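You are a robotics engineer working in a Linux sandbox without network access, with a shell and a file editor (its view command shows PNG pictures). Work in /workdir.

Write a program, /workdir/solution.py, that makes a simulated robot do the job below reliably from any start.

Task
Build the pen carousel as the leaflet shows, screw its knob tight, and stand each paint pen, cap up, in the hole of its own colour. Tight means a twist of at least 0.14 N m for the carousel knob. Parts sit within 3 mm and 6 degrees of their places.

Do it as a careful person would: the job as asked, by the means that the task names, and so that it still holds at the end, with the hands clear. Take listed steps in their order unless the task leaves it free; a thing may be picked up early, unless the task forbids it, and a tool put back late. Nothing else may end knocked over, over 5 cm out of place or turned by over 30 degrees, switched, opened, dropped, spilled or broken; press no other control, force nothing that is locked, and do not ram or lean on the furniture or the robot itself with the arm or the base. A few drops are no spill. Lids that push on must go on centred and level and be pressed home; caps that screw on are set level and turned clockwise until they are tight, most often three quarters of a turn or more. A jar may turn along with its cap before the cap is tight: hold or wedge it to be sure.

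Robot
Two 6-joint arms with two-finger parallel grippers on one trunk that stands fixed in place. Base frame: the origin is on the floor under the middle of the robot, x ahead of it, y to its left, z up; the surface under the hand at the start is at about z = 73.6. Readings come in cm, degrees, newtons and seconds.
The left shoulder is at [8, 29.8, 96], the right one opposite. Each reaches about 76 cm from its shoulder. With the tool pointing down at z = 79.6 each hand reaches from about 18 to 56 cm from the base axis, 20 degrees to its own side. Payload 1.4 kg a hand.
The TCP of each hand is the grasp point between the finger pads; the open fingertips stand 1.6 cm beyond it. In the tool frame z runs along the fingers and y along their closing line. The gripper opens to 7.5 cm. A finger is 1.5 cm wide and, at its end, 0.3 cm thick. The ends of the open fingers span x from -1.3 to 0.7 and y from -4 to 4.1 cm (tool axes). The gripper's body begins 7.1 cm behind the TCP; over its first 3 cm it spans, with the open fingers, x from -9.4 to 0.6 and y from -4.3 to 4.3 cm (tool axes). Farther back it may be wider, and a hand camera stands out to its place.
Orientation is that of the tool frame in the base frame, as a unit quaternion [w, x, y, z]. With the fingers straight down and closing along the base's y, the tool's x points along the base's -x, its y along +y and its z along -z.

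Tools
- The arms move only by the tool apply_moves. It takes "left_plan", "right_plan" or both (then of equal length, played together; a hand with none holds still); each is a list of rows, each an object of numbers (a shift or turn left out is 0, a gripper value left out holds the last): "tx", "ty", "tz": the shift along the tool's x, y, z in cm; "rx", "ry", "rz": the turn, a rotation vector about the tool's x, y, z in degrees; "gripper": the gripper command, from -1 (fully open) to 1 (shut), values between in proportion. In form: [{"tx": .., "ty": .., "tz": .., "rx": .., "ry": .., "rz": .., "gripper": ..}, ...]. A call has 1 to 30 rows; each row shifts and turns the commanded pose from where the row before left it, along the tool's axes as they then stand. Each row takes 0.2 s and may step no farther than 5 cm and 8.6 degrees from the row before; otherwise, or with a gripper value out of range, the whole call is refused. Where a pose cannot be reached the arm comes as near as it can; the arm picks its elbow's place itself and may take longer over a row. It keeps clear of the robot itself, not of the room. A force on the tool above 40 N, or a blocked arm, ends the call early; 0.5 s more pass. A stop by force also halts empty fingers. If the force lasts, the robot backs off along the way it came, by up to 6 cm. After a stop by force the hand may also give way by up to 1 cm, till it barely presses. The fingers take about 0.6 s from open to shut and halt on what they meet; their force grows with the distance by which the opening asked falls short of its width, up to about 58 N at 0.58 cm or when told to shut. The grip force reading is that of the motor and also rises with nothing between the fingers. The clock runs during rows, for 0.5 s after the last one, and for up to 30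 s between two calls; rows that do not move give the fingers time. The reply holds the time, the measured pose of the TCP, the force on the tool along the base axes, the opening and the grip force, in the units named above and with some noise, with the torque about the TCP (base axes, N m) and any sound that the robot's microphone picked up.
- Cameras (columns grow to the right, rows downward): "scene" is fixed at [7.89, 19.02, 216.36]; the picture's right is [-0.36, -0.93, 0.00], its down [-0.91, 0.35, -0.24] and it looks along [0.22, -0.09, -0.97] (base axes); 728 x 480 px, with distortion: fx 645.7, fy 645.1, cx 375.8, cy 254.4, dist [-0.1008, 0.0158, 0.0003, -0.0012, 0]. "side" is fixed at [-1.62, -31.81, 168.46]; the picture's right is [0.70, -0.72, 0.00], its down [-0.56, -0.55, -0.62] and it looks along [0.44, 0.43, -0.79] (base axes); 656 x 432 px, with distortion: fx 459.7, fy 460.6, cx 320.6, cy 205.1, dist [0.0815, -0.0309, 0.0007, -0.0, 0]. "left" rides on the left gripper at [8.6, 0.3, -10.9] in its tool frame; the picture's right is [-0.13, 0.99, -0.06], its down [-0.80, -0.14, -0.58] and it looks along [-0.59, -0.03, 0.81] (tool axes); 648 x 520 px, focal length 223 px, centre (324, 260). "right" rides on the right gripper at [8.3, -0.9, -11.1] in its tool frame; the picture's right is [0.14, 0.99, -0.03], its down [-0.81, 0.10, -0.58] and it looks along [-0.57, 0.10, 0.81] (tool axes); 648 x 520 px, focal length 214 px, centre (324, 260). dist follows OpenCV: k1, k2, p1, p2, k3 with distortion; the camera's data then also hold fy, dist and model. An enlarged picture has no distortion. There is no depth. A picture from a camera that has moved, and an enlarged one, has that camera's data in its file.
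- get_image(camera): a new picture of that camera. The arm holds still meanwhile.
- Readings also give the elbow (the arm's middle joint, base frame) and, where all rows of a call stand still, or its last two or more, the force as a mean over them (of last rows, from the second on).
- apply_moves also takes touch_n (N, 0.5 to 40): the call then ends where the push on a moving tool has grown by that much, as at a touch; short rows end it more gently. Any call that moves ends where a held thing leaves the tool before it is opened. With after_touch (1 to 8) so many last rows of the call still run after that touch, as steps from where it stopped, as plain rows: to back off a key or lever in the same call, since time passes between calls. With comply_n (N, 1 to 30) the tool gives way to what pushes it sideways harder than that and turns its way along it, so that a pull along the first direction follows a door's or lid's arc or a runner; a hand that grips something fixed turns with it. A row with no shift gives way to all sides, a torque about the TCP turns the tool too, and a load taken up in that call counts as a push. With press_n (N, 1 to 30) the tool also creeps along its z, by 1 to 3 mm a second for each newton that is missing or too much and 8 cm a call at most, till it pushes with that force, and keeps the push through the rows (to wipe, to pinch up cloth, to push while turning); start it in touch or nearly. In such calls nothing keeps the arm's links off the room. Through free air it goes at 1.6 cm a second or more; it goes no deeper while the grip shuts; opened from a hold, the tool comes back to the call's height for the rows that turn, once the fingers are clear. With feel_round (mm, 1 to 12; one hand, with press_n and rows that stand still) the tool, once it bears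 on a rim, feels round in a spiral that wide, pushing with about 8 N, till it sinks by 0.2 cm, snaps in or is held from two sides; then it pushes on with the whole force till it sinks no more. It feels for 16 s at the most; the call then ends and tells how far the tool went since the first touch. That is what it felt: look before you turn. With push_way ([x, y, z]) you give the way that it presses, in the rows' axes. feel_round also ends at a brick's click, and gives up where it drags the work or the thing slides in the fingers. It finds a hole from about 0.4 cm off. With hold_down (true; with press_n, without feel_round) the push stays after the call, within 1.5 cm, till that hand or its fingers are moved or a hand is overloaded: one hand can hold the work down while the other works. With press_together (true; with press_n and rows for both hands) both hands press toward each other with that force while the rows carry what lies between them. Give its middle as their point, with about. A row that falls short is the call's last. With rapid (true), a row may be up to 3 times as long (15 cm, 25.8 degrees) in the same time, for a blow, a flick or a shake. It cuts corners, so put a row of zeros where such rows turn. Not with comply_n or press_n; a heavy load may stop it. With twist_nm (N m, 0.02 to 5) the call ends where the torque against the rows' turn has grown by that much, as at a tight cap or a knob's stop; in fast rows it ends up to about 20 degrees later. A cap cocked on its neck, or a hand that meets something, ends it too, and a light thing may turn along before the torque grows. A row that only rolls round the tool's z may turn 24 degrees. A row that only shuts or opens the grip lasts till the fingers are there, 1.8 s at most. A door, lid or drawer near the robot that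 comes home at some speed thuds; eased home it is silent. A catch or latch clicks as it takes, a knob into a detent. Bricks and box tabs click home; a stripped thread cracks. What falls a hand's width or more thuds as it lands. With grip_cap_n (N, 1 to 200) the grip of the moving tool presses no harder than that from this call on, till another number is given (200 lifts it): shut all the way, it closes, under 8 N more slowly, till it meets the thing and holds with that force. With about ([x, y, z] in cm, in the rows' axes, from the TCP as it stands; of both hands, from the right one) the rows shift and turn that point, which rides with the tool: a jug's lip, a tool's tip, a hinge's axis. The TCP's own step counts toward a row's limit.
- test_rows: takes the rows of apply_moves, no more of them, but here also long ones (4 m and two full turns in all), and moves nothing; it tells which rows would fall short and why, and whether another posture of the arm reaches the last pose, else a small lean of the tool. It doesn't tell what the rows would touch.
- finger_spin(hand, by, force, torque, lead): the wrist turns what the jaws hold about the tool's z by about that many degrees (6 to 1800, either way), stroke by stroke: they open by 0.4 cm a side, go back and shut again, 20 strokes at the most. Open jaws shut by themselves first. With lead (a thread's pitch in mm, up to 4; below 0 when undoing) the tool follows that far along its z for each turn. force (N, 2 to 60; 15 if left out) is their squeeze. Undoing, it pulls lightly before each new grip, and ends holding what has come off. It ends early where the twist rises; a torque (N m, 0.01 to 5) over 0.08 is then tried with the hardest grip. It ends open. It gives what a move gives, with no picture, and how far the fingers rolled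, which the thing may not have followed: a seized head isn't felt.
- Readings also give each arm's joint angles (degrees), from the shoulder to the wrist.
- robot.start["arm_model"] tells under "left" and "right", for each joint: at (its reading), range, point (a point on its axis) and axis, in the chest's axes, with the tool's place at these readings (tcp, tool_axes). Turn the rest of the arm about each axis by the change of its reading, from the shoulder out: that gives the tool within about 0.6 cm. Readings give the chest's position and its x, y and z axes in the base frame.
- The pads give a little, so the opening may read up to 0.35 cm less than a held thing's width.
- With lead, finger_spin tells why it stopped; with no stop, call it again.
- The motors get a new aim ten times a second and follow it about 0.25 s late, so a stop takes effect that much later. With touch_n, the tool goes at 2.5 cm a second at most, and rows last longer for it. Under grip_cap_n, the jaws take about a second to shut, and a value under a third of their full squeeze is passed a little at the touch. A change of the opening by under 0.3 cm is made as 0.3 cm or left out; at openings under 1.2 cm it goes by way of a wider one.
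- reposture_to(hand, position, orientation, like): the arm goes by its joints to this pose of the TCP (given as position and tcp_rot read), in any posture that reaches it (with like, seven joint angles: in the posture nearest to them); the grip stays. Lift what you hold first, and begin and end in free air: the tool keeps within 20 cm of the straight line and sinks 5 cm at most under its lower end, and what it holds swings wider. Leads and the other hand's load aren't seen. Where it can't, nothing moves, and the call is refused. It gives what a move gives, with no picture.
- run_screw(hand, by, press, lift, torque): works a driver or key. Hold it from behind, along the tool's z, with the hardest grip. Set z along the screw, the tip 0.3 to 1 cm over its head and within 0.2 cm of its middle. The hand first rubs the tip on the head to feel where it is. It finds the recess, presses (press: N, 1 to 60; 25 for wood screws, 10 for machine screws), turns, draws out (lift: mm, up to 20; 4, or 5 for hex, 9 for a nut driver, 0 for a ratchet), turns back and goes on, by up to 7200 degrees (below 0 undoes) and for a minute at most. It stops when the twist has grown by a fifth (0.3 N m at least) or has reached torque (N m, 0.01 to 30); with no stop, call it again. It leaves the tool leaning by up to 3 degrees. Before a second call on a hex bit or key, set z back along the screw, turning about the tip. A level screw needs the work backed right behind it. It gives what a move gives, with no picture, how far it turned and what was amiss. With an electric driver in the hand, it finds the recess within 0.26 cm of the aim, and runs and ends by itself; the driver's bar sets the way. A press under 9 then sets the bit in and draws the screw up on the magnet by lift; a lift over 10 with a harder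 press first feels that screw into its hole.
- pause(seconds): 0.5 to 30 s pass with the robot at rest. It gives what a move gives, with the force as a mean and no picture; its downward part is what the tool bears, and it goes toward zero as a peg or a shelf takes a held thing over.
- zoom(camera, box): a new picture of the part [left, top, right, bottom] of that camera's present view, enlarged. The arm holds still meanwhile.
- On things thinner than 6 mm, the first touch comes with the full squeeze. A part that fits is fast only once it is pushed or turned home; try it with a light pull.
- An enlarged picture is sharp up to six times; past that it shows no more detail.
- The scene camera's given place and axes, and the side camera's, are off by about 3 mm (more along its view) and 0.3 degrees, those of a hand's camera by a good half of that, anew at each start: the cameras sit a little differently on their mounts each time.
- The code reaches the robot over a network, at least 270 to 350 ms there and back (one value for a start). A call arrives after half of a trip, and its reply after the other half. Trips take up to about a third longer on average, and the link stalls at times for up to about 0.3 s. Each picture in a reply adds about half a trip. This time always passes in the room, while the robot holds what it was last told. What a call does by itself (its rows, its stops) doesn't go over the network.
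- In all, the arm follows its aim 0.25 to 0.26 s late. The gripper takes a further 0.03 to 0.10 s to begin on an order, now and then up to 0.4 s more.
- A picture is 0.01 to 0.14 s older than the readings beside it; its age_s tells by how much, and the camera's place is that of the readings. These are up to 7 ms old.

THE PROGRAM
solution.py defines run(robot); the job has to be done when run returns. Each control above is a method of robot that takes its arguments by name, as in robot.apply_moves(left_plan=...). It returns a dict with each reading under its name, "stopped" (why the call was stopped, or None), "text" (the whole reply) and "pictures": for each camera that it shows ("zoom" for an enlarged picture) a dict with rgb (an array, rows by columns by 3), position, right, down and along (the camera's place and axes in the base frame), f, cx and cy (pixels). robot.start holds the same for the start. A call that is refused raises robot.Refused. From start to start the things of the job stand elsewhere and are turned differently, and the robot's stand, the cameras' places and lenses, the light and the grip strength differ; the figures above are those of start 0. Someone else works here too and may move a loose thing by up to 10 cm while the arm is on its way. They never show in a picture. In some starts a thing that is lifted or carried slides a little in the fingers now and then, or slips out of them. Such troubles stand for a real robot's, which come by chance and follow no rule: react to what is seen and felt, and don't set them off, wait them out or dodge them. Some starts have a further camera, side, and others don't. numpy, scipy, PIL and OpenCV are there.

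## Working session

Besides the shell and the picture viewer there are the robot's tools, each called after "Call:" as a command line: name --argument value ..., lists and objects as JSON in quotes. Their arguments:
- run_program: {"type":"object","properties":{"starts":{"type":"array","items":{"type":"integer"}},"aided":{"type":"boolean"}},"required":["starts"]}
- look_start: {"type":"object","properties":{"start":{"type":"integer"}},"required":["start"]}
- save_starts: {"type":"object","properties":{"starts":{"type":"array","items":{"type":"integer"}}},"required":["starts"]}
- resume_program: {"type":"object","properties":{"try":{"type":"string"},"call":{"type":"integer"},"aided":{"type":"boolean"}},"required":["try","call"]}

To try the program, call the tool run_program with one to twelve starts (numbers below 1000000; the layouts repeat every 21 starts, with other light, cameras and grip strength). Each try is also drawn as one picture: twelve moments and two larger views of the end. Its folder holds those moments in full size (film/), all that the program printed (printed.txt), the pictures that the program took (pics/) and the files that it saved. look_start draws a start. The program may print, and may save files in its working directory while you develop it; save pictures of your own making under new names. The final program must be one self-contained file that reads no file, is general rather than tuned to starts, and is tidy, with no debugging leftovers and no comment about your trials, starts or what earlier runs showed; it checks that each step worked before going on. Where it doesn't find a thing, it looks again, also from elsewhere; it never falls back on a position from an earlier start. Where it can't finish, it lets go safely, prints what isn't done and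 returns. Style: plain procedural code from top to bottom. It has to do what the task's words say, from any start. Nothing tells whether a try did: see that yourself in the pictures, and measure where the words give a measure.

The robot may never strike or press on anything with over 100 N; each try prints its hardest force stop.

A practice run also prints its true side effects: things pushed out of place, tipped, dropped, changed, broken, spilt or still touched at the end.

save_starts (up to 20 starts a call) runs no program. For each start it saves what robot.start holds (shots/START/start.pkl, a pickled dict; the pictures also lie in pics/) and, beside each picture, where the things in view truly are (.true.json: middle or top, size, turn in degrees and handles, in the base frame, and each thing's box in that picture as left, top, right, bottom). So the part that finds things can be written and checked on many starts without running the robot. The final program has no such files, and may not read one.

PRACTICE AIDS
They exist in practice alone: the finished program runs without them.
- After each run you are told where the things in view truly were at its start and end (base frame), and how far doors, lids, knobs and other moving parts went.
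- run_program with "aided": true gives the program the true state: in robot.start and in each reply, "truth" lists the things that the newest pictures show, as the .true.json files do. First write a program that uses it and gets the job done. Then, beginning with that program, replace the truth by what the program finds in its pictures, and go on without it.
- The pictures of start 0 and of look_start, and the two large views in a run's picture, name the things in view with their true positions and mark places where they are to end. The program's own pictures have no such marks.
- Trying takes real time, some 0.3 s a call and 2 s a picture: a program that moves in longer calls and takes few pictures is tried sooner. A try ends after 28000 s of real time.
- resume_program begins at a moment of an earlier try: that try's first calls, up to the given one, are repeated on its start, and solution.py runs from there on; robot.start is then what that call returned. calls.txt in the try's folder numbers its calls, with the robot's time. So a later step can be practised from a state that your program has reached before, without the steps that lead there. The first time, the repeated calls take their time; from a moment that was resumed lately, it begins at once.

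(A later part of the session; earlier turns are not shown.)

```bash
cd /workdir; cat src/60_find.py
```

```text
# ---------------------------------------------------------------- finding things

def middle_of(job, name, pose):
    return apply(pose, UP * job.scale * SHAPES[name].height / 2)


def size_of(job, name):
    return job.scale * np.hypot(SHAPES[name].radius, SHAPES[name].height / 2)


def upright(pose):
    return bool(pose[2, 2] > 0.7)


def reversed_pose(job, name, pose):
    return pose @ shift(job.scale * SHAPES[name].height * UP) @ turn("x", 180)


def hole_depth(job):
    """How deep a pen goes into the wheel, on the mat or on the spindle."""
    on_spindle = job.poses["colour wheel"][2, 3] > job.mat_z + 3
    return job.scale * (HOLES[0, 2] + (SEATS["colour wheel"] - PEN_SEAT) * on_spindle)


def off_mat(job, points):
    """How far points lie outside the mat's outline; negative within it."""
    local = apply(inv(job.base), points)[..., :2]
    return (np.concatenate([local, -local], -1) - job.mat_edges).max(-1)


def on_table(job, points):
    """Which points lie where a thing can come to rest: over the mat or near it, short of the leaflet and the robot."""
    x, _, z = np.moveaxis(apply(inv(job.base), points), -1, 0)
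    return (off_mat(job, points) < 14) & (x < job.mat_edges[0] + 3) & (points[..., 0] > 20) & (abs(z - 9) < 10.2)


def things(job, without=None):
    """The names and poses of all things whose places are known."""
    return [(name, pose) for name, pose in [("base", job.base), *job.poses.items()] if name != without]


def within(job, some_things, points):
    """Which points lie in one of the things or just beside it."""
    found = np.zeros(points.shape[:-1], bool)
    for name, pose in some_things:
        local = apply(inv(pose), points) / job.scale
        for _, radius, bottom, top in SHAPES[name].tubes + [0, 0.3, -0.3, 0.3]:
            found |= (norm(local[..., :2]) < radius) & (local[..., 2] > bottom) & (local[..., 2] < top)
    return found


def mat_grid(job, step, margin):
    behind, left, ahead, right = job.mat_edges + margin
    return apply(job.base, grid(np.arange(-ahead, behind, step), np.arange(-right, left, step)))


def balance(job, views):
    """Notes the mat's colour in each view, as the grey that other colours are judged against."""
    for view in views:
        pixels = project(view, mat_grid(job, 2, -1))
        pixels = pixels[in_picture(view, pixels)]
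        colours = sample(view.rgb, pixels) if len(pixels) > 40 else view.rgb[::8, ::8].reshape(-1, 3)
        view.ground = np.median(colours, 0) + 1


def to_tints(rgb, ground):
    return np.log(rgb / ground + 0.1) @ [[1 / 3, 1, -0.5], [1 / 3, 0, 1], [1 / 3, -1, -0.5]]


def tints(view, points):
    """The colours at points of a balanced view (see TINTS); NaN outside the picture."""
    pixels = project(view, points)
    return np.where(in_picture(view, pixels)[..., None], to_tints(sample(view.rgb, pixels), view.ground), np.nan)


def off_colour(tint, views, points):
    """How far, from 0 to 1, the colours at points are from a tint."""
    misses = norm((np.array([tints(view, points) for view in views]) - tint) * [0.8, 1, 1])
    return (np.nansum(np.clip(misses - 0.3, 0, 1), 0) + 0.1) / (np.isfinite(misses).sum(0) + 0.3)


def peaks(score, count, apart):
    """The highest values of an image and their pixels."""
    score, found = score.copy(), []
    for _ in range(count):
        _, value, _, pixel = cv2.minMaxLoc(score)
        found.append((value, np.array(pixel)))
        cv2.circle(score, pixel, int(apart), -9, -1)
    return found


def round_spots(view, radii, z, count):
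    """The best circles of each radius that a view shows at height z, as (score, radius, middle)."""
    zoom = min(1, 2.5 / min(radii))
    plan = plan_view(view, view.rgb, z)
    x, y, w, h = cv2.boundingRect(under_camera(view, 1.5 * (view.pose[2, 3] - z)) * plan[..., 1])
    if min(w, h) < 40:
        return []
    field, spots = edge_field(SimpleNamespace(rgb=plan[y:y + h, x:x + w]), zoom), []
    for radius in radii:
        size = radius * zoom / PLAN_STEP
        down, across = np.mgrid[-int(size) - 3:int(size) + 4, -int(size) - 3:int(size) + 4]
        ring = np.exp(-2 * (np.hypot(across, down) - size) ** 2 + 2j * np.arctan2(down, across))
        votes = cv2.filter2D(field[..., 0], -1, ring.real) + cv2.filter2D(field[..., 1], -1, ring.imag)
        for score, pixel in peaks(votes / np.float32(np.abs(ring).sum()), count, size):
            spots.append((score, radius, from_plan((pixel + 0.5) / zoom - 0.5 + [x, y], z)))
    return spots


def find_base(job, views):
    """Finds the carousel's base roughly, as the best dark disc of its size."""
    radii, spots = SHAPES["base"].radius * np.arange(0.88, 1.13, 0.03), []
    for view in views:
        for score, radius, middle in round_spots(view, radii, job.mat_z + 0.8, 2):
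            rings = middle + radius * np.multiply.outer([0.7, 1.2], heading(np.arange(0, 360, 10)))
            inside, outside = np.median(sample(view.rgb[..., 0], project(view, rings)), 1)
            spots.append((score * (inside < 0.9 * outside), radius, middle))
    score, radius, middle = max(spots, key=lambda spot: spot[0], default=(0, 0, 0))
    if score > 0.55:
        job.scale, job.base = radius / SHAPES["base"].radius, shift(middle - 0.8 * UP)
    return score > 0.55


def mat_edge(job, views, angle, about_at, half_length):
    """Where the grey mat gives way to the wooden table along a heading from the base, and how sharply."""
    distances = about_at + np.arange(-4, 4, 0.1)
    points = apply(job.base @ turn("z", angle), grid(distances, half_length * np.linspace(-1, 1, 60)))
    total, count = 0, 1e-3
    for view in views:
        pixels = project(view, points)
        warmth, seen = np.log(sample(view.rgb, pixels) + 10.0) @ [1, 0, -1], in_picture(view, pixels)
        total += ((warmth[:, 4:] - warmth[:, :-4]) * (seen[:, 4:] & seen[:, :-4])).sum(0)
        count += (seen[:, 4:] & seen[:, :-4]).sum(0)
    return (total / count).max(), distances[2 + (total / count).argmax()]


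def find_mat(job, views):
    """Turns the base's frame square with the mat; measures how far the mat reaches behind, left, ahead and right."""
    square = max(np.arange(-45, 45, 0.3), key=lambda angle: mat_edge(job, views, angle + 180, 19.5, 35))
    job.base = job.base @ turn("z", square)
    sides = ((0, 13.5, 35), (90, 40.5, 15), (180, 19.5, 35), (270, 40.5, 15))
    job.mat_edges = np.array([mat_edge(job, views, *side)[1] for side in sides])


def measure_base(job, views):
    """Measures the base's pose and, on it, the size of all the parts."""
    near = nearest_views(views, apply(job.base, 6 * UP), 9, 8)
    fits = [locate(SHAPES["base"], [job.base], job.scale * share, near, [0.6, 0.6, 0.8, 0.3, 0.3, 0, 0.02])
            for share in np.arange(0.92, 1.04, 0.016)]
    fit = max(fits, key=lambda fit: fit.found.mean())
    fit = fit_shape(SHAPES["base"], fit.pose, fit.scale, near, [0.3, 0.3, 0.3, 1, 1, 0, 0.02])
    job.base, job.scale, job.mat_z = fit.pose, fit.scale, fit.pose[2, 3]
    return fit.found.mean() > 0.45


def likeness(name, view):
    """How much each pixel of a view has a part's colour rather than the mat's, from 0 to 1."""
    found, tint = to_tints(view.rgb, view.ground), np.array(TINTS[name])
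    along = found @ unit(tint)
    beside = norm(found - along[..., None] * unit(tint))
    return np.float32(np.clip(1.5 * along / max(norm(tint), 0.3) - 0.4, 0, 1) * np.exp(-(beside / 0.35) ** 2))


def colour_blobs(job, name, views):
    """Points in space that many views show in a part's colour, and that no known thing accounts for."""
    points = np.float32(mat_grid(job, 0.6, 10) + np.arange(-0.6, 15, 0.6)[:, None, None, None] * UP)
    total, count = 0, 3
    for view in views:
        pixels = project(view, points)
        total, count = total + sample(likeness(name, view), pixels), count + in_picture(view, pixels)
    votes, blur = (total / count) ** 2, size_of(job, name) / 0.6
    blobs = (gaussian_filter(votes, blur / 3) - gaussian_filter(votes, blur)) * on_table(job, points)
    blobs[blobs > 0.01] *= ~within(job, things(job), points[blobs > 0.01])
    return [points[blobs[:, y, x].argmax(), y, x] for _, (x, y) in peaks(blobs.max(0), 3, 1.3 * blur)]


def silhouette_scores(job, name, views, poses):
    """How well a part's colour ends at its outline in the views, at each of some poses."""
    ways, scores = heading(np.arange(0, 360, 20))[:, :2], 0
    points = apply_all(sized(poses, job.scale), SHAPES[name].points[::len(SHAPES[name].points) // 70])
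    for view in views:
        pixels, reach = project(view, points), 0.25 * pixels_per_cm(view, poses[0, :3, 3])
        rim = np.take_along_axis(pixels, (pixels @ ways.T).argmax(1)[..., None], 1)
        rim = np.array([rim, (rim + np.roll(rim, 1, 1)) / 2])
        image = cv2.GaussianBlur(likeness(name, view), (0, 0), reach / 2)
        scores += (sample(image, rim - reach * ways) - sample(image, rim + reach * ways)).mean((0, 2)) / len(views)
    return scores


def floors_under(job, name, view, spot):
    """The heights of the flat surfaces, a part's seat among them, that the ray from a camera through a spot meets."""
    mat = apply(job.base, apply(inv(job.base), spot) * [1, 1, 0])[2]
    beyond = off_mat(job, at_height(view, spot, job.mat_z + 1))
    floors = [mat] * bool(beyond < 0.7) + [mat - MAT_THICKNESS] * bool(beyond > 0)
    decks = [(pose, *SHAPES[other].tubes[0, [1, 3]]) for other, pose in things(job) if other in LARGE]
    for pose, radius, height in decks + [(rack, 8, RACK_TOP) for rack in job.racks] + [(job.base, 1, SEATS[name])]:
        middle = apply(pose, job.scale * height * UP)
        if norm((at_height(view, spot, middle[2] + 1) - middle)[:2]) < job.scale * radius:
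            floors.append(middle[2])
    return floors


def resting_poses(job, name, view, spot, tipped):
    """The ways that a part seen at a spot may rest there."""
    radius, height, poses = job.scale * SHAPES[name].radius, job.scale * SHAPES[name].height, []
    attitudes = [(0, way) for way in ((0, 10, 20) if name == "colour wheel" else (0,))]
    if tipped:
        attitudes += [(20, way) for way in range(0, 360, 60)] + [(90, way) for way in range(0, 180, 30)]
        attitudes += [(180 - tilt, way + 180) for tilt, way in attitudes if name not in REVERSIBLE]
    for z in floors_under(job, name, view, spot):
        for tilt, way in attitudes:
            rise = height / 2 * abs(np.cos(np.radians(tilt))) + radius * np.sin(np.radians(tilt))
            middle = at_height(view, spot, z + 1.2 * rise) - 0.2 * rise * UP
            poses.append(shift(middle) @ turn("z", way) @ turn("y", tilt) @ shift(-height / 2 * UP))
    return [pose for pose in poses if not within(job, job.poses.items(), middle_of(job, name, pose))]


def likely_spots(job, name, views):
    """Round spots of a part's size and colour that no known thing accounts for, each with the view that shows it."""
    radius, spots = job.scale * SHAPES[name].radius, []
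    for view in views:
        for score, _, middle in round_spots(view, [radius], job.mat_z + 1.2, 12):
            rim = middle + (radius - 0.25) * heading(np.arange(0, 360, 10))
            if on_table(job, middle):
                spots.append((score - 0.6 * off_colour(TINTS[name], [view], rim).mean(), middle, view))
    taken, chosen = [(apply(rack, hole), 2) for rack in job.racks for hole in job.scale * RACK_HOLES], []
    for score, middle, view in sorted(spots, key=lambda spot: -spot[0]):
        if score > 0.2 and len(chosen) < 5 and all(norm((middle - place)[:2]) > room for place, room in taken):
            chosen += [] if within(job, job.poses.items(), middle) else [(middle, view)]
            taken.append((middle, 1.2 * radius))
    return chosen


def weigh_poses(job, name, guesses, views, spread):
    """Fits a part round the most promising guesses, and rates each fit by edges and colour and by silhouette."""
    shape, fits = SHAPES[name], []
    skin = shape.points - 0.2 * unit(shape.points - shape.height / 2 * UP)
    poses, scores = map(np.array, zip(*(search_shape(shape, guess, job.scale, views, spread) for guess in guesses)))
    for best in np.argsort(-scores - 2 * silhouette_scores(job, name, views, poses))[:3 + len(guesses) // 8]:
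        fit = fit_shape(shape, poses[best], job.scale, views, spread, 0.15)
        paint = off_colour(TINTS[name], views, apply(sized(fit.pose, job.scale), skin)).mean() * (name not in LARGE)
        fits.append(altered(fit, name=name, merit=(scores[best] + 2 * fit.found.mean()) / 3 - 0.6 * paint,
                            silhouette=silhouette_scores(job, name, views, fit.pose[None])[0]))
    return fits


def find_parts(job, names, views):
    """Looks for parts, upright ones first, tells them apart by shape and colour in all views, and notes their poses."""
    fits, above = [], [view for view in views if view.camera == "scene"]
    for spotters, tipped in ((above, False), (views, False), (views, True))[:1 if len(above) == len(views) else 3]:
        for name in names:
            if name in job.poses or tipped and name in LARGE:
                continue
            rise, tilt = (0.2, 6) if tipped else (0.3, 3) if name in LARGE else (0.1, 0.3)
            spots = likely_spots(job, name, spotters)[:3 if tipped else 5]
            if spotters is views:
                spots.append((apply(job.base, (job.scale * SEATS[name] + 1) * UP), above[0]))
            if tipped:
                spots += [(blob, above[0]) for blob in colour_blobs(job, name, views)]
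            for spot, view in spots:
                near = nearest_views(views, spot, size_of(job, name), 6)
                guesses = resting_poses(job, name, view, spot, tipped)
                if near and guesses:
                    fits += weigh_poses(job, name, guesses, near, [0.45, 0.45, rise, tilt, tilt, tilt, 0])
        merits = [fit.merit + tipped * (fit.silhouette + 0.05 + 0.05 * (fit.pose[2, 2] > 0.995)) for fit in fits]
        for merit, fit in sorted(zip(merits, fits), key=lambda pair: -pair[0]):
            middle = middle_of(job, fit.name, fit.pose)
            may_lean = fit.name not in LARGE and abs(off_mat(job, middle)) < SHAPES[fit.name].radius
            certain = merit > 0.6 + 0.1 * (may_lean and not tipped)
            if certain and fit.name not in job.poses and not within(job, job.poses.items(), middle):
                job.poses[fit.name] = fit.pose


def flank_votes(job, views, starts, ends):
    """How well the views show both flanks of a pen whose axis runs between each pair of points."""
    total, count = np.zeros(starts.shape[:-1], np.float32), np.full(starts.shape[:-1], 2, np.float32)
    for view in views:
        field, flanks = edge_field(view, 1), []
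        flank = 0.6 * job.scale * unit(np.cross(starts - view.pose[:3, 3], ends - starts))
        for side in (flank, -flank):
            low, high = project(view, starts + side), project(view, ends + side)
            edges = np.mean([sample(field, pixels) for pixels in np.linspace(np.float32(low), np.float32(high), 6)], 0)
            flanks.append(-(edges * doubled(unit(high - low))).sum(-1))
        weight = in_picture(view, low) * in_picture(view, high) * np.clip(norm(high - low) / 30 - 0.5, 0, 1.5)
        total += weight * np.minimum(*flanks)
        count += weight
    return total / count


def find_pens(job, views):
    """Finds the two racks by their rows of pens, and tells the pens apart by their colours."""
    feet = mat_grid(job, 0.2, 3)
    votes = flank_votes(job, views, feet + 6 * job.scale * UP, feet + 13.3 * job.scale * UP)
    votes = cv2.GaussianBlur(votes, (0, 0), 0.7) - cv2.GaussianBlur(votes, (0, 0), 6)
    racks = []
    for angle in np.arange(0, 180, 1.5):
        steps = apply(turn("z", angle), job.scale * RACK_HOLES / 0.2)
        each = np.array([cv2.warpAffine(votes, np.c_[np.eye(2), step[:2]], votes.shape[::-1]) for step in steps])
        racks += [(value, feet[y, x], angle) for value, (x, y) in peaks(each.mean(0) + 0.5 * each.min(0), 2, 80)]
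    racks.sort(key=lambda rack: -rack[0])
    racks = [racks[0], next(rack for rack in racks if norm(rack[1] - racks[0][1]) > 15)]
    if racks[1][0] < 0.18:
        return
    job.racks = [shift(middle - job.base[:3, 3]) @ job.base @ turn("z", angle) for _, middle, angle in racks]
    poses = np.vstack([rack @ shift(job.scale * RACK_HOLES) for rack in job.racks])
    painted = poses[:, None, :3, 3] + job.scale * np.outer([7, 8.5, 12.9, 13.2], UP)
    seen = np.nanmedian([tints(view, painted) for view in views], (0, 2))
    misses = norm((PEN_TINTS - PEN_TINTS.mean(0))[:, None] - (seen - seen.mean(0))) ** 2
    job.poses.update(zip(PENS, poses[linear_sum_assignment(misses)[1]]))


def pen_planes(job, name, view):
    """Planes that may hold a pen's axis, one beside each long edge with the pen's colour: origin, ray and normal."""
    tint = TINTS[name] + TOP_LIGHT / 2
    image = np.uint8(np.clip(128 + 150 * to_tints(view.rgb, view.ground) @ unit(tint), 0, 255))
    lines = cv2.createLineSegmentDetector().detect(image)[0]
    ends = rays(view, np.reshape([] if lines is None else lines, (-1, 2, 2)))
    a, b = np.vstack([ends, ends[:, ::-1]]).transpose(1, 0, 2)
    ways, normals = unit(a + b), unit(np.cross(a, b))
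    origins = view.pose[:3, 3] + 0.6 * job.scale * normals
    depths = (view.pose[2, 3] - job.mat_z - 2) / np.maximum(-ways[:, 2], 0.5)
    spots = origins + depths[:, None] * ways
    misses = np.fmin(norm((tints(view, spots) - tint) * [0.5, 1, 1]), 2) + ~on_table(job, spots)
    best = np.argsort(2 * misses - np.log(np.minimum(depths * norm(a - b), 8)))[:30]
    return np.stack([origins, ways, normals], 1)[best]


def pen_axes(job, name, views):
    """Lines (points and directions) in which planes from two views meet, the likeliest axis of a pen first."""
    origins, ways, normals = np.vstack([pen_planes(job, name, view) for view in views]).transpose(1, 0, 2)
    depths = ((origins * normals).sum(1) - origins @ normals.T) / (ways @ normals.T + 1e-9)
    points, axes = origins[:, None] + depths[..., None] * ways[:, None], np.cross(normals[:, None], normals)
    likely = (norm(axes) > 0.3) & (norm(points - points.swapaxes(0, 1)) < 6) & on_table(job, points)
    points, axes = points[likely], unit(axes[likely])
    paint = off_colour(TINTS[name] + TOP_LIGHT / 2, views, points)
    best = np.argsort(paint - flank_votes(job, views, points - 3 * axes, points + 3 * axes))[:3000]
    return points[best], axes[best]


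def pen_merits(job, name, views, poses):
    """How well the views show a pen's flanks, its colour and the step to its pale band, at each of some poses."""
    points, axes = apply_all(sized(poses, job.scale), PEN_SPOTS), poses[:, None, :3, 2]
    contrast, steps = BAND_TINT - TINTS[name], []
    for view in views:
        seen = tints(view, points + 0.6 * unit(np.cross(axes, np.cross(view.pose[:3, 3] - points, axes))))
        steps.append((seen[:, [-3, -2]] - seen[:, [-4, -1]]) @ contrast / (contrast @ contrast))
    band = np.clip(np.nan_to_num(steps), -0.5, 0.5).mean(0) @ [0.7, 0.3]
    paint = off_colour(TINTS[name] + TOP_LIGHT * norm(axes[..., None, :2]), views, points[:, :-3]).mean(1)
    return flank_votes(job, views, points[:, 0], points[:, -1]) + band - paint


def find_pen(job, name, views):
    """Looks for one pen, however it stands or lies, and notes its pose."""
    (points, axes), known, best = pen_axes(job, name, views), things(job), 0.5
    untried, slides = ~within(job, known, points), shift(np.outer(np.arange(-13, 0, 0.2), UP))
    for _ in range(14):
        if untried.any():
            point, axis = points[untried][0], axes[untried][0]
            poses = np.vstack([shift(point) @ swing(UP, way) @ slides for way in (axis, -axis)])
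            near = nearest_views(views, point, 12, 10) or views
            guess = poses[pen_merits(job, name, near, poses).argmax()]
            untried &= ~within(job, [(name, guess)], points)
            pose = locate(SHAPES[name], [guess], job.scale, near, [0.25, 0.25, 0.25, 1.5, 1.5, 1.5, 0]).pose
            merit = pen_merits(job, name, near, pose[None])[0]
            if merit > best and not within(job, known, middle_of(job, name, pose)):
                job.poses[name], best = pose, merit
```

```bash
cd /workdir; cat src/70_plan.py src/75_survey.py
```

```text
# ---------------------------------------------------------------- planning

LEANS, SPINS = np.arange(-130, 131, 5.0), turn("z", np.arange(180, -180, -10.0))


def width_of(job, name):
    return job.scale * HOLDS[name][0]


def grip_depth(job, name):
    """How far below its top the fingers take a thing, counted up to 1.5 cm."""
    return min(job.scale * (SHAPES[name].height - HOLDS[name][1]), 1.5)


def obstacles(job, without=None):
    """Balls (x, y, z, radius) that fill the things on the table and the space under them."""
    tops = [(apply(rack, job.scale * (grid(np.linspace(-7.6, 7.6, 20), np.linspace(-4.9, 4.9, 13)) + RACK_TOP * UP)), 0)
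            for rack in job.racks]
    for name, pose in things(job, without):
        for _, radius, bottom, top in job.scale * SHAPES[name].tubes:
            if radius < 0.7:
                tops.append((apply(pose, np.outer(np.linspace(bottom + 0.3, top - 0.3, 16), UP)), radius))
            for ring in np.arange(radius, 0.7, -2):
                circle = ring * heading(np.arange(0, 360, (30 if ring == radius else 110) / ring))
                tops.append((apply(pose, [circle + top * UP, circle + bottom * UP]), 0))
    balls = np.vstack([np.insert(points.reshape(-1, 3), 3, radius, 1) for points, radius in tops])
    balls = (balls - np.outer(np.arange(18), [0, 0, 1, 0])[:, None]).reshape(-1, 4)
    balls = balls[np.argsort(-balls[:, 2])][:np.sum(balls[:, 2] > job.mat_z - 1)]
    return np.float32(balls[np.unique((balls / [0.3, 0.3, 1, 0.3]).round() @ [1, 1e3, 1e6, 1e9], return_index=True)[1]])


def clearance(job, tools, opening, balls, load=None):
    """How far the gripper and its load stay from the balls at each pose, counted up to 3 cm."""
    least = np.full(len(tools), 3.0)
    for first in range(0, len(tools), 100):
        local = apply_all(np.float32(inv(tools[first:first + 100])), balls[:, :3])
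        which, ball = np.nonzero((abs(local[..., 1]) < 9) & (abs(local[..., 0]) < 14) & (abs(local[..., 2] + 9) < 14))
        np.minimum.at(least, first + which, gripper_distance(local[which, ball], opening) - balls[ball, 3])
    if load:
        shape, local = SHAPES[load.name], apply_all(inv(tools @ load.grip), balls[:, :3]) / job.scale
        outside = np.max([norm(local[..., :2]) - shape.radius, local[..., 2] - shape.height, -local[..., 2]], 0)
        least = np.minimum(least, (job.scale * outside - balls[:, 3]).min(1))
    return least


def headroom(job, tools, opening):
    """For each pose, how high the gripper stays above mat and table, and how far it strays behind or beside the mat."""
    corners, doubt = apply_all(tools, gripper_corners(opening)), 0.05 * np.maximum(-gripper_corners(opening)[:, 2], 0)
    x, y, z = np.moveaxis(apply(inv(job.base), corners), -1, 0)
    behind, left, ahead, right = job.mat_edges
    beside = np.maximum(y - left, -y - right)
    over_table = np.max([beside, x - behind, -x - ahead], 0) > 0.15
    astray = np.maximum(x - behind - 0.4 * z, np.minimum(beside - 4, corners[..., 0] - 36))
    return (z + MAT_THICKNESS * over_table - doubt).min(-1), np.maximum(astray.max(-1), 0)


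def strain(job, hand, tools, margin=1.0):
    """How awkward tool poses are for an arm; infinite where it cannot take them."""
    readings = reading_for(job, hand, tools)
    joints, room = arm_joints(hand, readings), joint_room(hand, readings)
    cost = (joints[..., 4] / 40) ** 2 + (joints[..., 5] / 80) ** 2 + np.maximum(12 - room, 0) / 5
    fine = (room > 3 * margin) & (trunk_room(readings) > 0.9 * margin) & (SIDE[hand] * joints[..., 0] > 5 * margin - 92)
    return np.where(fine, cost, np.inf)


def raised(job, hand, tool, height):
    """A pose lifted by as much of that height as the arm reaches."""
    column = lifted(tool, np.linspace(0, max(height, 0), 16))
    return column[np.cumprod(np.isfinite(strain(job, hand, column[1:], 0.3))).sum()]


def route(job, hand, start, goal, opening, load):
    """The poses of a way up from the start, across and down to the goal that keeps clear of all things; or None."""
    balls, best, best_merit = obstacles(job, load and load.name), None, -0.3
    bottoms = [min(apply(pose, gripper_corners(opening))[:, 2].min(), (pose @ load.grip)[2, 3] if load else np.inf)
               for pose in (start, goal)]
    for pull in (0, 7, 14, 21):
        for level in job.mat_z + 2.5 + job.scale * np.array([3, 7, 14, SPINDLE_TOP, 16.8, 20]):
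            ends = [raised(job, hand, pose, level - bottom) for pose, bottom in zip((start, goal), bottoms)]
            across = joint_path(job, hand, *ends)
            inward = unit((shoulder(hand) - across[:, :3, 3]) * [1, 1, 0]) + 0.3 * UP
            across = shift(pull * inward * np.sin(np.linspace(0, np.pi, len(across)))[:, None]) @ across
            if np.isfinite(strain(job, hand, across[1:], 0.2)).all():
                across = in_steps([across[0], *across], 3)
                height, astray = headroom(job, across, opening)
                gaps = clearance(job, across, opening, balls, load)
                gaps[0] += load is None  # an empty hand may set off from close by a thing
                gaps -= load is not None and load.name in LARGE  # the arm sags under a large part
                room = min(gaps.min(), height.min(), 2)
                merit = room - 0.1 * (astray.max() - astray[[0, -1]].max())
                if room > 0.4 and merit > best_merit:
                    best, best_merit = [across[0], *across, across[-1], goal], merit
                if merit > 1.9:
                    return best
    return best


def grips_for(job, name, x=-0.15, z=0.9, higher=0.0):
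    """The poses of a thing in the tool, one for each lean, with its axis through the point (x, 0, z)."""
    lean = np.radians(LEANS)
    tips = np.max([(corner - x) * np.sin(lean) for corner in (-0.9, 0.6)], 0) + (1.45 - z) * np.cos(lean)
    return inv(tool_pose(np.outer(job.scale * HOLDS[name][1] + higher + tips, UP), 0, LEANS) @ shift([-x, 0, -z]))


def site_at(job, name, pose, holder=None, entry=0.0, slack=0.0):
    """A place for a thing. It slides onto or into its holder for `entry` cm, and may be let go `slack` cm early."""
    balls = obstacles(job, name)
    away = norm(balls[:, :2] - middle_of(job, name, pose)[:2])
    top = balls[away < job.scale * SHAPES[name].radius + 6, 2].max(initial=0)
    return SimpleNamespace(pose=pose, holder=holder, entry=entry, slack=slack, clear=max(top + 2.5 - pose[2, 3], 3),
                           balls=balls[away < 30])


def best_holds(job, hand, name, site, grips):
    """For each grip the best side from which to hold a thing at a site: cost, tool pose, early release and room."""
    either_way = name in REVERSIBLE and not upright(site.pose)
    poses = np.vstack([pose @ SPINS for pose in [site.pose, reversed_pose(job, name, site.pose)][:1 + either_way]])
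    tools, opening = poses @ inv(grips)[:, None], width_of(job, name) + 0.8
    above = np.full(tools.shape[:2], np.inf)
    in_reach = (tools[..., 2, 2] < -0.1) & (joint_room(hand, tools) > -8)
    above[in_reach] = strain(job, hand, lifted(tools[in_reach], max(site.clear, 5)))
    above += ((np.degrees(np.arccos(-0.999 * tools[..., 2, 2])) - (50 if name in PENS else 35)) / 35) ** 2
    table = np.zeros(above.shape + (3,)) + [np.inf, 0, 0]
    for early in np.arange(0, site.slack + 0.1, 0.6):
        left = (above / 2 + 0.5 * early < table[..., 0].min(1, keepdims=True)) & (table[..., 2] < 1)
        trial = lifted(tools[left], early)
        room, (height, astray) = clearance(job, trial, opening, site.balls), headroom(job, trial, opening)
        if name in REVERSIBLE and off_mat(job, middle_of(job, name, site.pose)) > 0.5:
            tips = gripper_corners(opening)[gripper_corners(opening)[:, 2] > 0]
            room = np.minimum(room, np.maximum(off_mat(job, apply_all(trial, tips)).min(-1), 0.1))
        cost = (above[left] + strain(job, hand, trial)) / 2 + 0.5 * early
        cost += 8 * np.maximum(1 - room, 0) ** 2 + 0.3 * astray
        cost += np.where((room > 0.05) & (height > -0.15), 10 * np.maximum(0.1 - height, 0), np.inf)
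        table[left] = np.where((cost < table[left][:, 0])[:, None], np.c_[cost, 0 * room + early, room], table[left])
    best = np.arange(len(grips)), table[..., 0].argmin(1)
    return [SimpleNamespace(name=name, hand=hand, grip=grip, tool=tool, cost=cost, early=early, room=room)
            for grip, tool, (cost, early, room) in zip(grips, tools[best], table[best])]


def wheel_hole(job, name, index):
    """A hole of the wheel, as a site for a pen."""
    wheel, depth = job.poses["colour wheel"], hole_depth(job)
    pose = wheel @ shift(job.scale * HOLES[index] - depth * UP)
    return site_at(job, name, pose, "colour wheel", depth, max(depth - 2.7, 0))


def home_sites(job, name):
    """Where a part or pen belongs; for the knob, where its thread begins."""
    if name in PENS:
        return [wheel_hole(job, name, PENS.index(name))]
    seat = THREAD_START if name == "knob" else SEATS[name]
    pose = job.base @ shift(job.scale * seat * UP)
    return [site_at(job, name, pose, "base", job.scale * (SPINDLE_TOP - seat), np.clip(12 - seat, 0, 6))]


def vacant(job, name, sites):
    feet = [job.poses[pen][:3, 3] for pen in PENS if pen != name and pen in job.poses]
    return [site for site in sites if all(norm(site.pose[:3, 3] - foot) > 1.5 for foot in feet)]


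def wheel_sites(job, name):
    return vacant(job, name, [wheel_hole(job, name, index) for index in range(len(HOLES))])


def rack_sites(job, name):
    depth = job.scale * (RACK_TOP - RACK_HOLES[0, 2])
    poses = [rack @ shift(hole) for rack in job.racks for hole in job.scale * RACK_HOLES]
    return vacant(job, name, [site_at(job, name, pose, "rack", depth) for pose in poses])


def spare_sites(job, name, lying):
    """Places where a thing can be set down for a while: standing and, if asked for, lying any way round."""
    balls, room = obstacles(job, name), size_of(job, name) + 2
    spots = [shift(spot - job.base[:3, 3]) @ job.base for spot in mat_grid(job, 7, -room).reshape(-1, 3)
             if norm(balls[:, :2] - spot[:2]).min() > room and spot[0] < job.base[0, 3] + room]
    sites = [site_at(job, name, spot) for spot in spots]
    if name in PENS:
        sites += rack_sites(job, name) + wheel_sites(job, name)
    on_side = turn("y", 90) @ shift(-job.scale * np.array([SHAPES[name].radius, 0, SHAPES[name].height / 2]))
    if spots and lying:
        sites += [site_at(job, name, RANDOM.choice(spots) @ spin @ on_side) for spin in SPINS]
    return sites


def plan_move(job, name, goals):
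    """The best hand, grip and side for taking a thing to one of the goals or, failing that, to a spare site first."""
    moves, spares, source = [], None, site_at(job, name, job.poses[name])
    styles = [(0, {}), (2, dict(x=0.15, z=1.15)), (2, dict(x=-0.4, z=1.15)),
              (3, dict(higher=grip_depth(job, name) / 2))]
    if name in PENS and not upright(source.pose):
        styles += [(1, dict(higher=-5)), (2, dict(higher=-9.5))]

    def holds_at(site, style):
        holds = [hold for hand in SIDE for hold in best_holds(job, hand, name, site, grips_for(job, name, **style))]
        return holds, np.array([hold.cost for hold in holds])

    def putting_at(site, style):
        """The costs of setting down. A pen is steadier in a hole, but only some leans let the camera see it go in."""
        risks = 12 * (abs(LEANS - 35) > 35) if site.holder else 2 * upright(site.pose) + 0 * LEANS
        return holds_at(site, style)[1] + np.tile(risks, 2) * (name in PENS)

    usual = np.min([putting_at(goal, {}) for goal in goals], 0)
    for extra, style in styles:
        holds, taking = holds_at(source, style)
        taking += extra + RANDOM.uniform(0, job.setbacks, len(taking))
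        options = [(taking + putting_at(goal, style), goal) for goal in goals]
        if min(costs.min() for costs, _ in options) > taking.min() + usual.min() + 7:
            spares = spares or [(np.min(holds_at(site, {})[1] + usual) + 5, site)
                                for site in spare_sites(job, name, not upright(source.pose))]
            options += [(taking + putting_at(site, style) + onward, site) for onward, site in spares if onward < np.inf]
        moves += [(costs.min(), holds[costs.argmin()], site) for costs, site in options]
        cost, hold, site = min(moves, key=lambda move: move[0])
        if cost < 7 + extra:
            break
    return (hold, site) if cost < np.inf else (None, None)


# ---------------------------------------------------------------- looking round

# Viewpoints of a hand: behind the carousel's base, to the hand's own side, above the mat, lean, and yaw to that side.
VIEWPOINTS = [(-19, 30, 23, 10, 0), (-7, 32, 27, 35, 30), (-2, 24, 22, 40, -25), (-15, 18, 26, 20, -40),
              (-3, 14, 23, 25, 10), (-21, 10, 22, 5, 25), (-11, 6, 28, 45, -10), (-2, 2, 22, 35, 35),
              (-14, -2, 22, 20, 0), (-5, 0, 25, 45, -30), (18, 0, 23, 35, -45), (18, 0, 23, 35, 45),
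              (-19, 16, 22, 35, 45), (-11, 26, 22, 15, -15)]


def parked(hand):
    return tool_pose(shoulder(hand) + 24 * heading(85 * SIDE[hand]) + 6 * UP, 85 * SIDE[hand], 15)


def holding(job, load):
    return gap(job, load.hand) > 0.65 * width_of(job, load.name)


def travel(job, hand, goal, opening=None, load=None):
    """Takes a hand to a pose on a way that keeps clear of all things; tells whether it arrived."""
    for _ in range(3):
        way = route(job, hand, aim_of(job, hand), goal, opening or gap(job, hand), load)
        if way is None or load and not holding(job, load):
            break
        if glide(job, hand, way, opening=opening):
            return True
    return False


def park(job, hand):
    """Takes an empty hand out of the way, backing it off first where it is hemmed in; tells whether it got there."""
    for _ in range(4):
        if norm((aim_of(job, hand) - parked(hand))[:3, 3]) < 6 or travel(job, hand, parked(hand)):
            return True
        nudge(job, hand, -3 * aim_of(job, hand)[:3, 2], touch_n=6)
    return False


def swing_to(job, hand, goal):
    """Takes an empty hand to a pose by its joints, high above the table."""
    return glide(job, hand, joint_path(job, hand, aim_of(job, hand), goal)[1:], opening=WIDE_OPEN)


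def whole_view(job):
    return take_view(job, "scene", (0, 0, *job.lenses["scene"]["rgb"].shape[1::-1]))


def overviews(job):
    """Enlarged views from the scene camera that cover the mat and the table round it."""
    middles = [(x, y, 0) for x in (-14, 10) for y in (-36, -12, 12, 36)] + [(26, 0, 0)]
    return [look_at(job, "scene", middle, 18.5) for middle in apply(job.base, middles)]


def tour(job, offset):
    """Plain views from both hands at all viewpoints, shifted by an offset, and some enlarged ones of the base."""
    plain, enlarged = [], []
    for hand, side in SIDE.items():
        for i, (x, y, z, lean, yaw) in enumerate(VIEWPOINTS):
            point = apply(job.base, np.add([x, side * y, z], offset))
            azimuth = bearing_of(point - shoulder(hand))
            points = point - np.outer(sorted(range(-12, 45), key=abs), heading(azimuth))
            poses = tool_pose(points, azimuth + side * yaw, lean)
            poses = poses[np.isfinite(strain(job, hand, poses))]
            if len(poses) and swing_to(job, hand, poses[0]):
                plain.append(take_view(job, hand))
                if i in (3, 8):
                    enlarged.append(look_at(job, hand, apply(job.base, 7 * UP), 11))
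        swing_to(job, hand, parked(hand))
    return plain, enlarged


def survey(job):
    """Calibrates the arms and cameras and finds the base, the mat, the pens and the parts; tells whether it could."""
    for hand in SIDE:
        swing_to(job, hand, parked(hand))
    for offset in ((0, 0, 0), (-3, 2, 2), (2, -2, 3)):
        whole = whole_view(job)
        if not find_base(job, [whole]):
            continue
        find_mat(job, [whole])
        above = overviews(job)
        plain, enlarged = tour(job, offset)
        if calibrate(job, above + plain, enlarged + [whole]) and measure_base(job, above + plain + enlarged):
            find_mat(job, above)
            balance(job, above + plain + [whole])
            job.ground = whole.ground
            find_pens(job, above + plain)
        if job.racks:
            find_parts(job, list(SEATS), above + plain + [whole])
            return True
    return False


def screens_for(job, name):
    """The things that may hide a thing, as shapes with their sized poses."""
    return [(SHAPES[other], sized(pose, job.scale)) for other, pose in things(job, name)]


def close_view(job, camera, name, pose):
    return look_at(job, camera, middle_of(job, name, pose), size_of(job, name) + 1.3)


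def sighted(job, name, guesses, views, spread):
    """The pose near a guess at which the views, or the last one with more leeway, show a thing; else None."""
    views = [altered(view, screens=screens_for(job, name)) for view in views]
    pose, to_beat = None, 0.22 if name == "colour wheel" else 0.33
    for some, leeway, handicap in ((views, 0, 0), (views[-1:], 0.3, 0.05)):
        fit = locate(SHAPES[name], guesses, job.scale, some, np.maximum(spread, [leeway] * 3 + [0] * 4))
        if fit.found[-1] - handicap > to_beat:
            pose, to_beat = fit.pose, fit.found[-1]
        if to_beat > 0.45:
            break
    return pose


def follow_base(job, views):
    """Sees from above whether the bare base has been moved, and shifts its frame along."""
    rough = altered(job)
    if find_base(rough, views):
        guess = job.base @ shift(apply(inv(job.base), rough.base[:3, 3]) * [1, 1, 0])
        near = nearest_views(views, guess[:3, 3], 9, 2) or views
        pose = sighted(job, "base", [guess], near, [0.3, 0.3, 0, 0, 0, 0, 0])
        if pose is not None and norm((pose - job.base)[:2, 3]) > 0.5:
            x, y, _ = apply(inv(job.base), pose[:3, 3])
            job.base, job.mat_edges = job.base @ shift([x, y, 0]), job.mat_edges - [x, y, -x, -y]


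def search(job, name, thorough):
    """Looks for a thing anew, from above and, if thorough, from the hands too."""
    if all(park(job, hand) for hand in SIDE):
        views = overviews(job) + [whole_view(job)]
        if name == "thrust bearing":
            follow_base(job, views)
        if thorough:
            views += tour(job, [*RANDOM.uniform(-3, 3, 2), 3])[0]
        balance(job, views)
        if name in PENS:
            find_pen(job, name, views)
        else:
            find_parts(job, [part for part in SEATS if part not in job.poses], views)


def note_wheel(job, pose):
    """Turns the wheel and its pens about the spindle to match a pose seen; gives that motion."""
    wheel = job.poses["colour wheel"]
    motion = to_pose(to_six(spun_like(wheel, pose) @ inv(wheel)))
    for name in ["colour wheel"] + PENS:
        if name in job.poses and upright(job.poses[name]) and norm((job.poses[name] - wheel)[:2, 3]) < 7:
            job.poses[name] = motion @ job.poses[name]
    return motion


def follow_wheel(job):
    """Sees from above, by its holes and their colours, how the wheel is turned; gives its motion since last seen."""
    wheel = job.poses["colour wheel"]
    view = altered(close_view(job, "scene", "colour wheel", wheel), ground=job.ground)
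    pose = sighted(job, "colour wheel", wheel @ turn("z", [0, -10, 10]), [view], [0.15, 0.15, 0.05, 0, 0, 3, 0])
    if pose is None:
        return None
    poses = pose @ turn("z", np.arange(0, 360, 30))
    patches = job.scale * (HOLES + 1.06 * heading(np.arange(0, 360, 30))[:, None])
    misses = [np.fmin(norm(tints(view, apply(pose, patches)) - PEN_TINTS), 0.8).mean() for pose in poses]
    return note_wheel(job, poses[np.argmin(misses) if min(misses) < misses[0] - 0.12 else 0])
```

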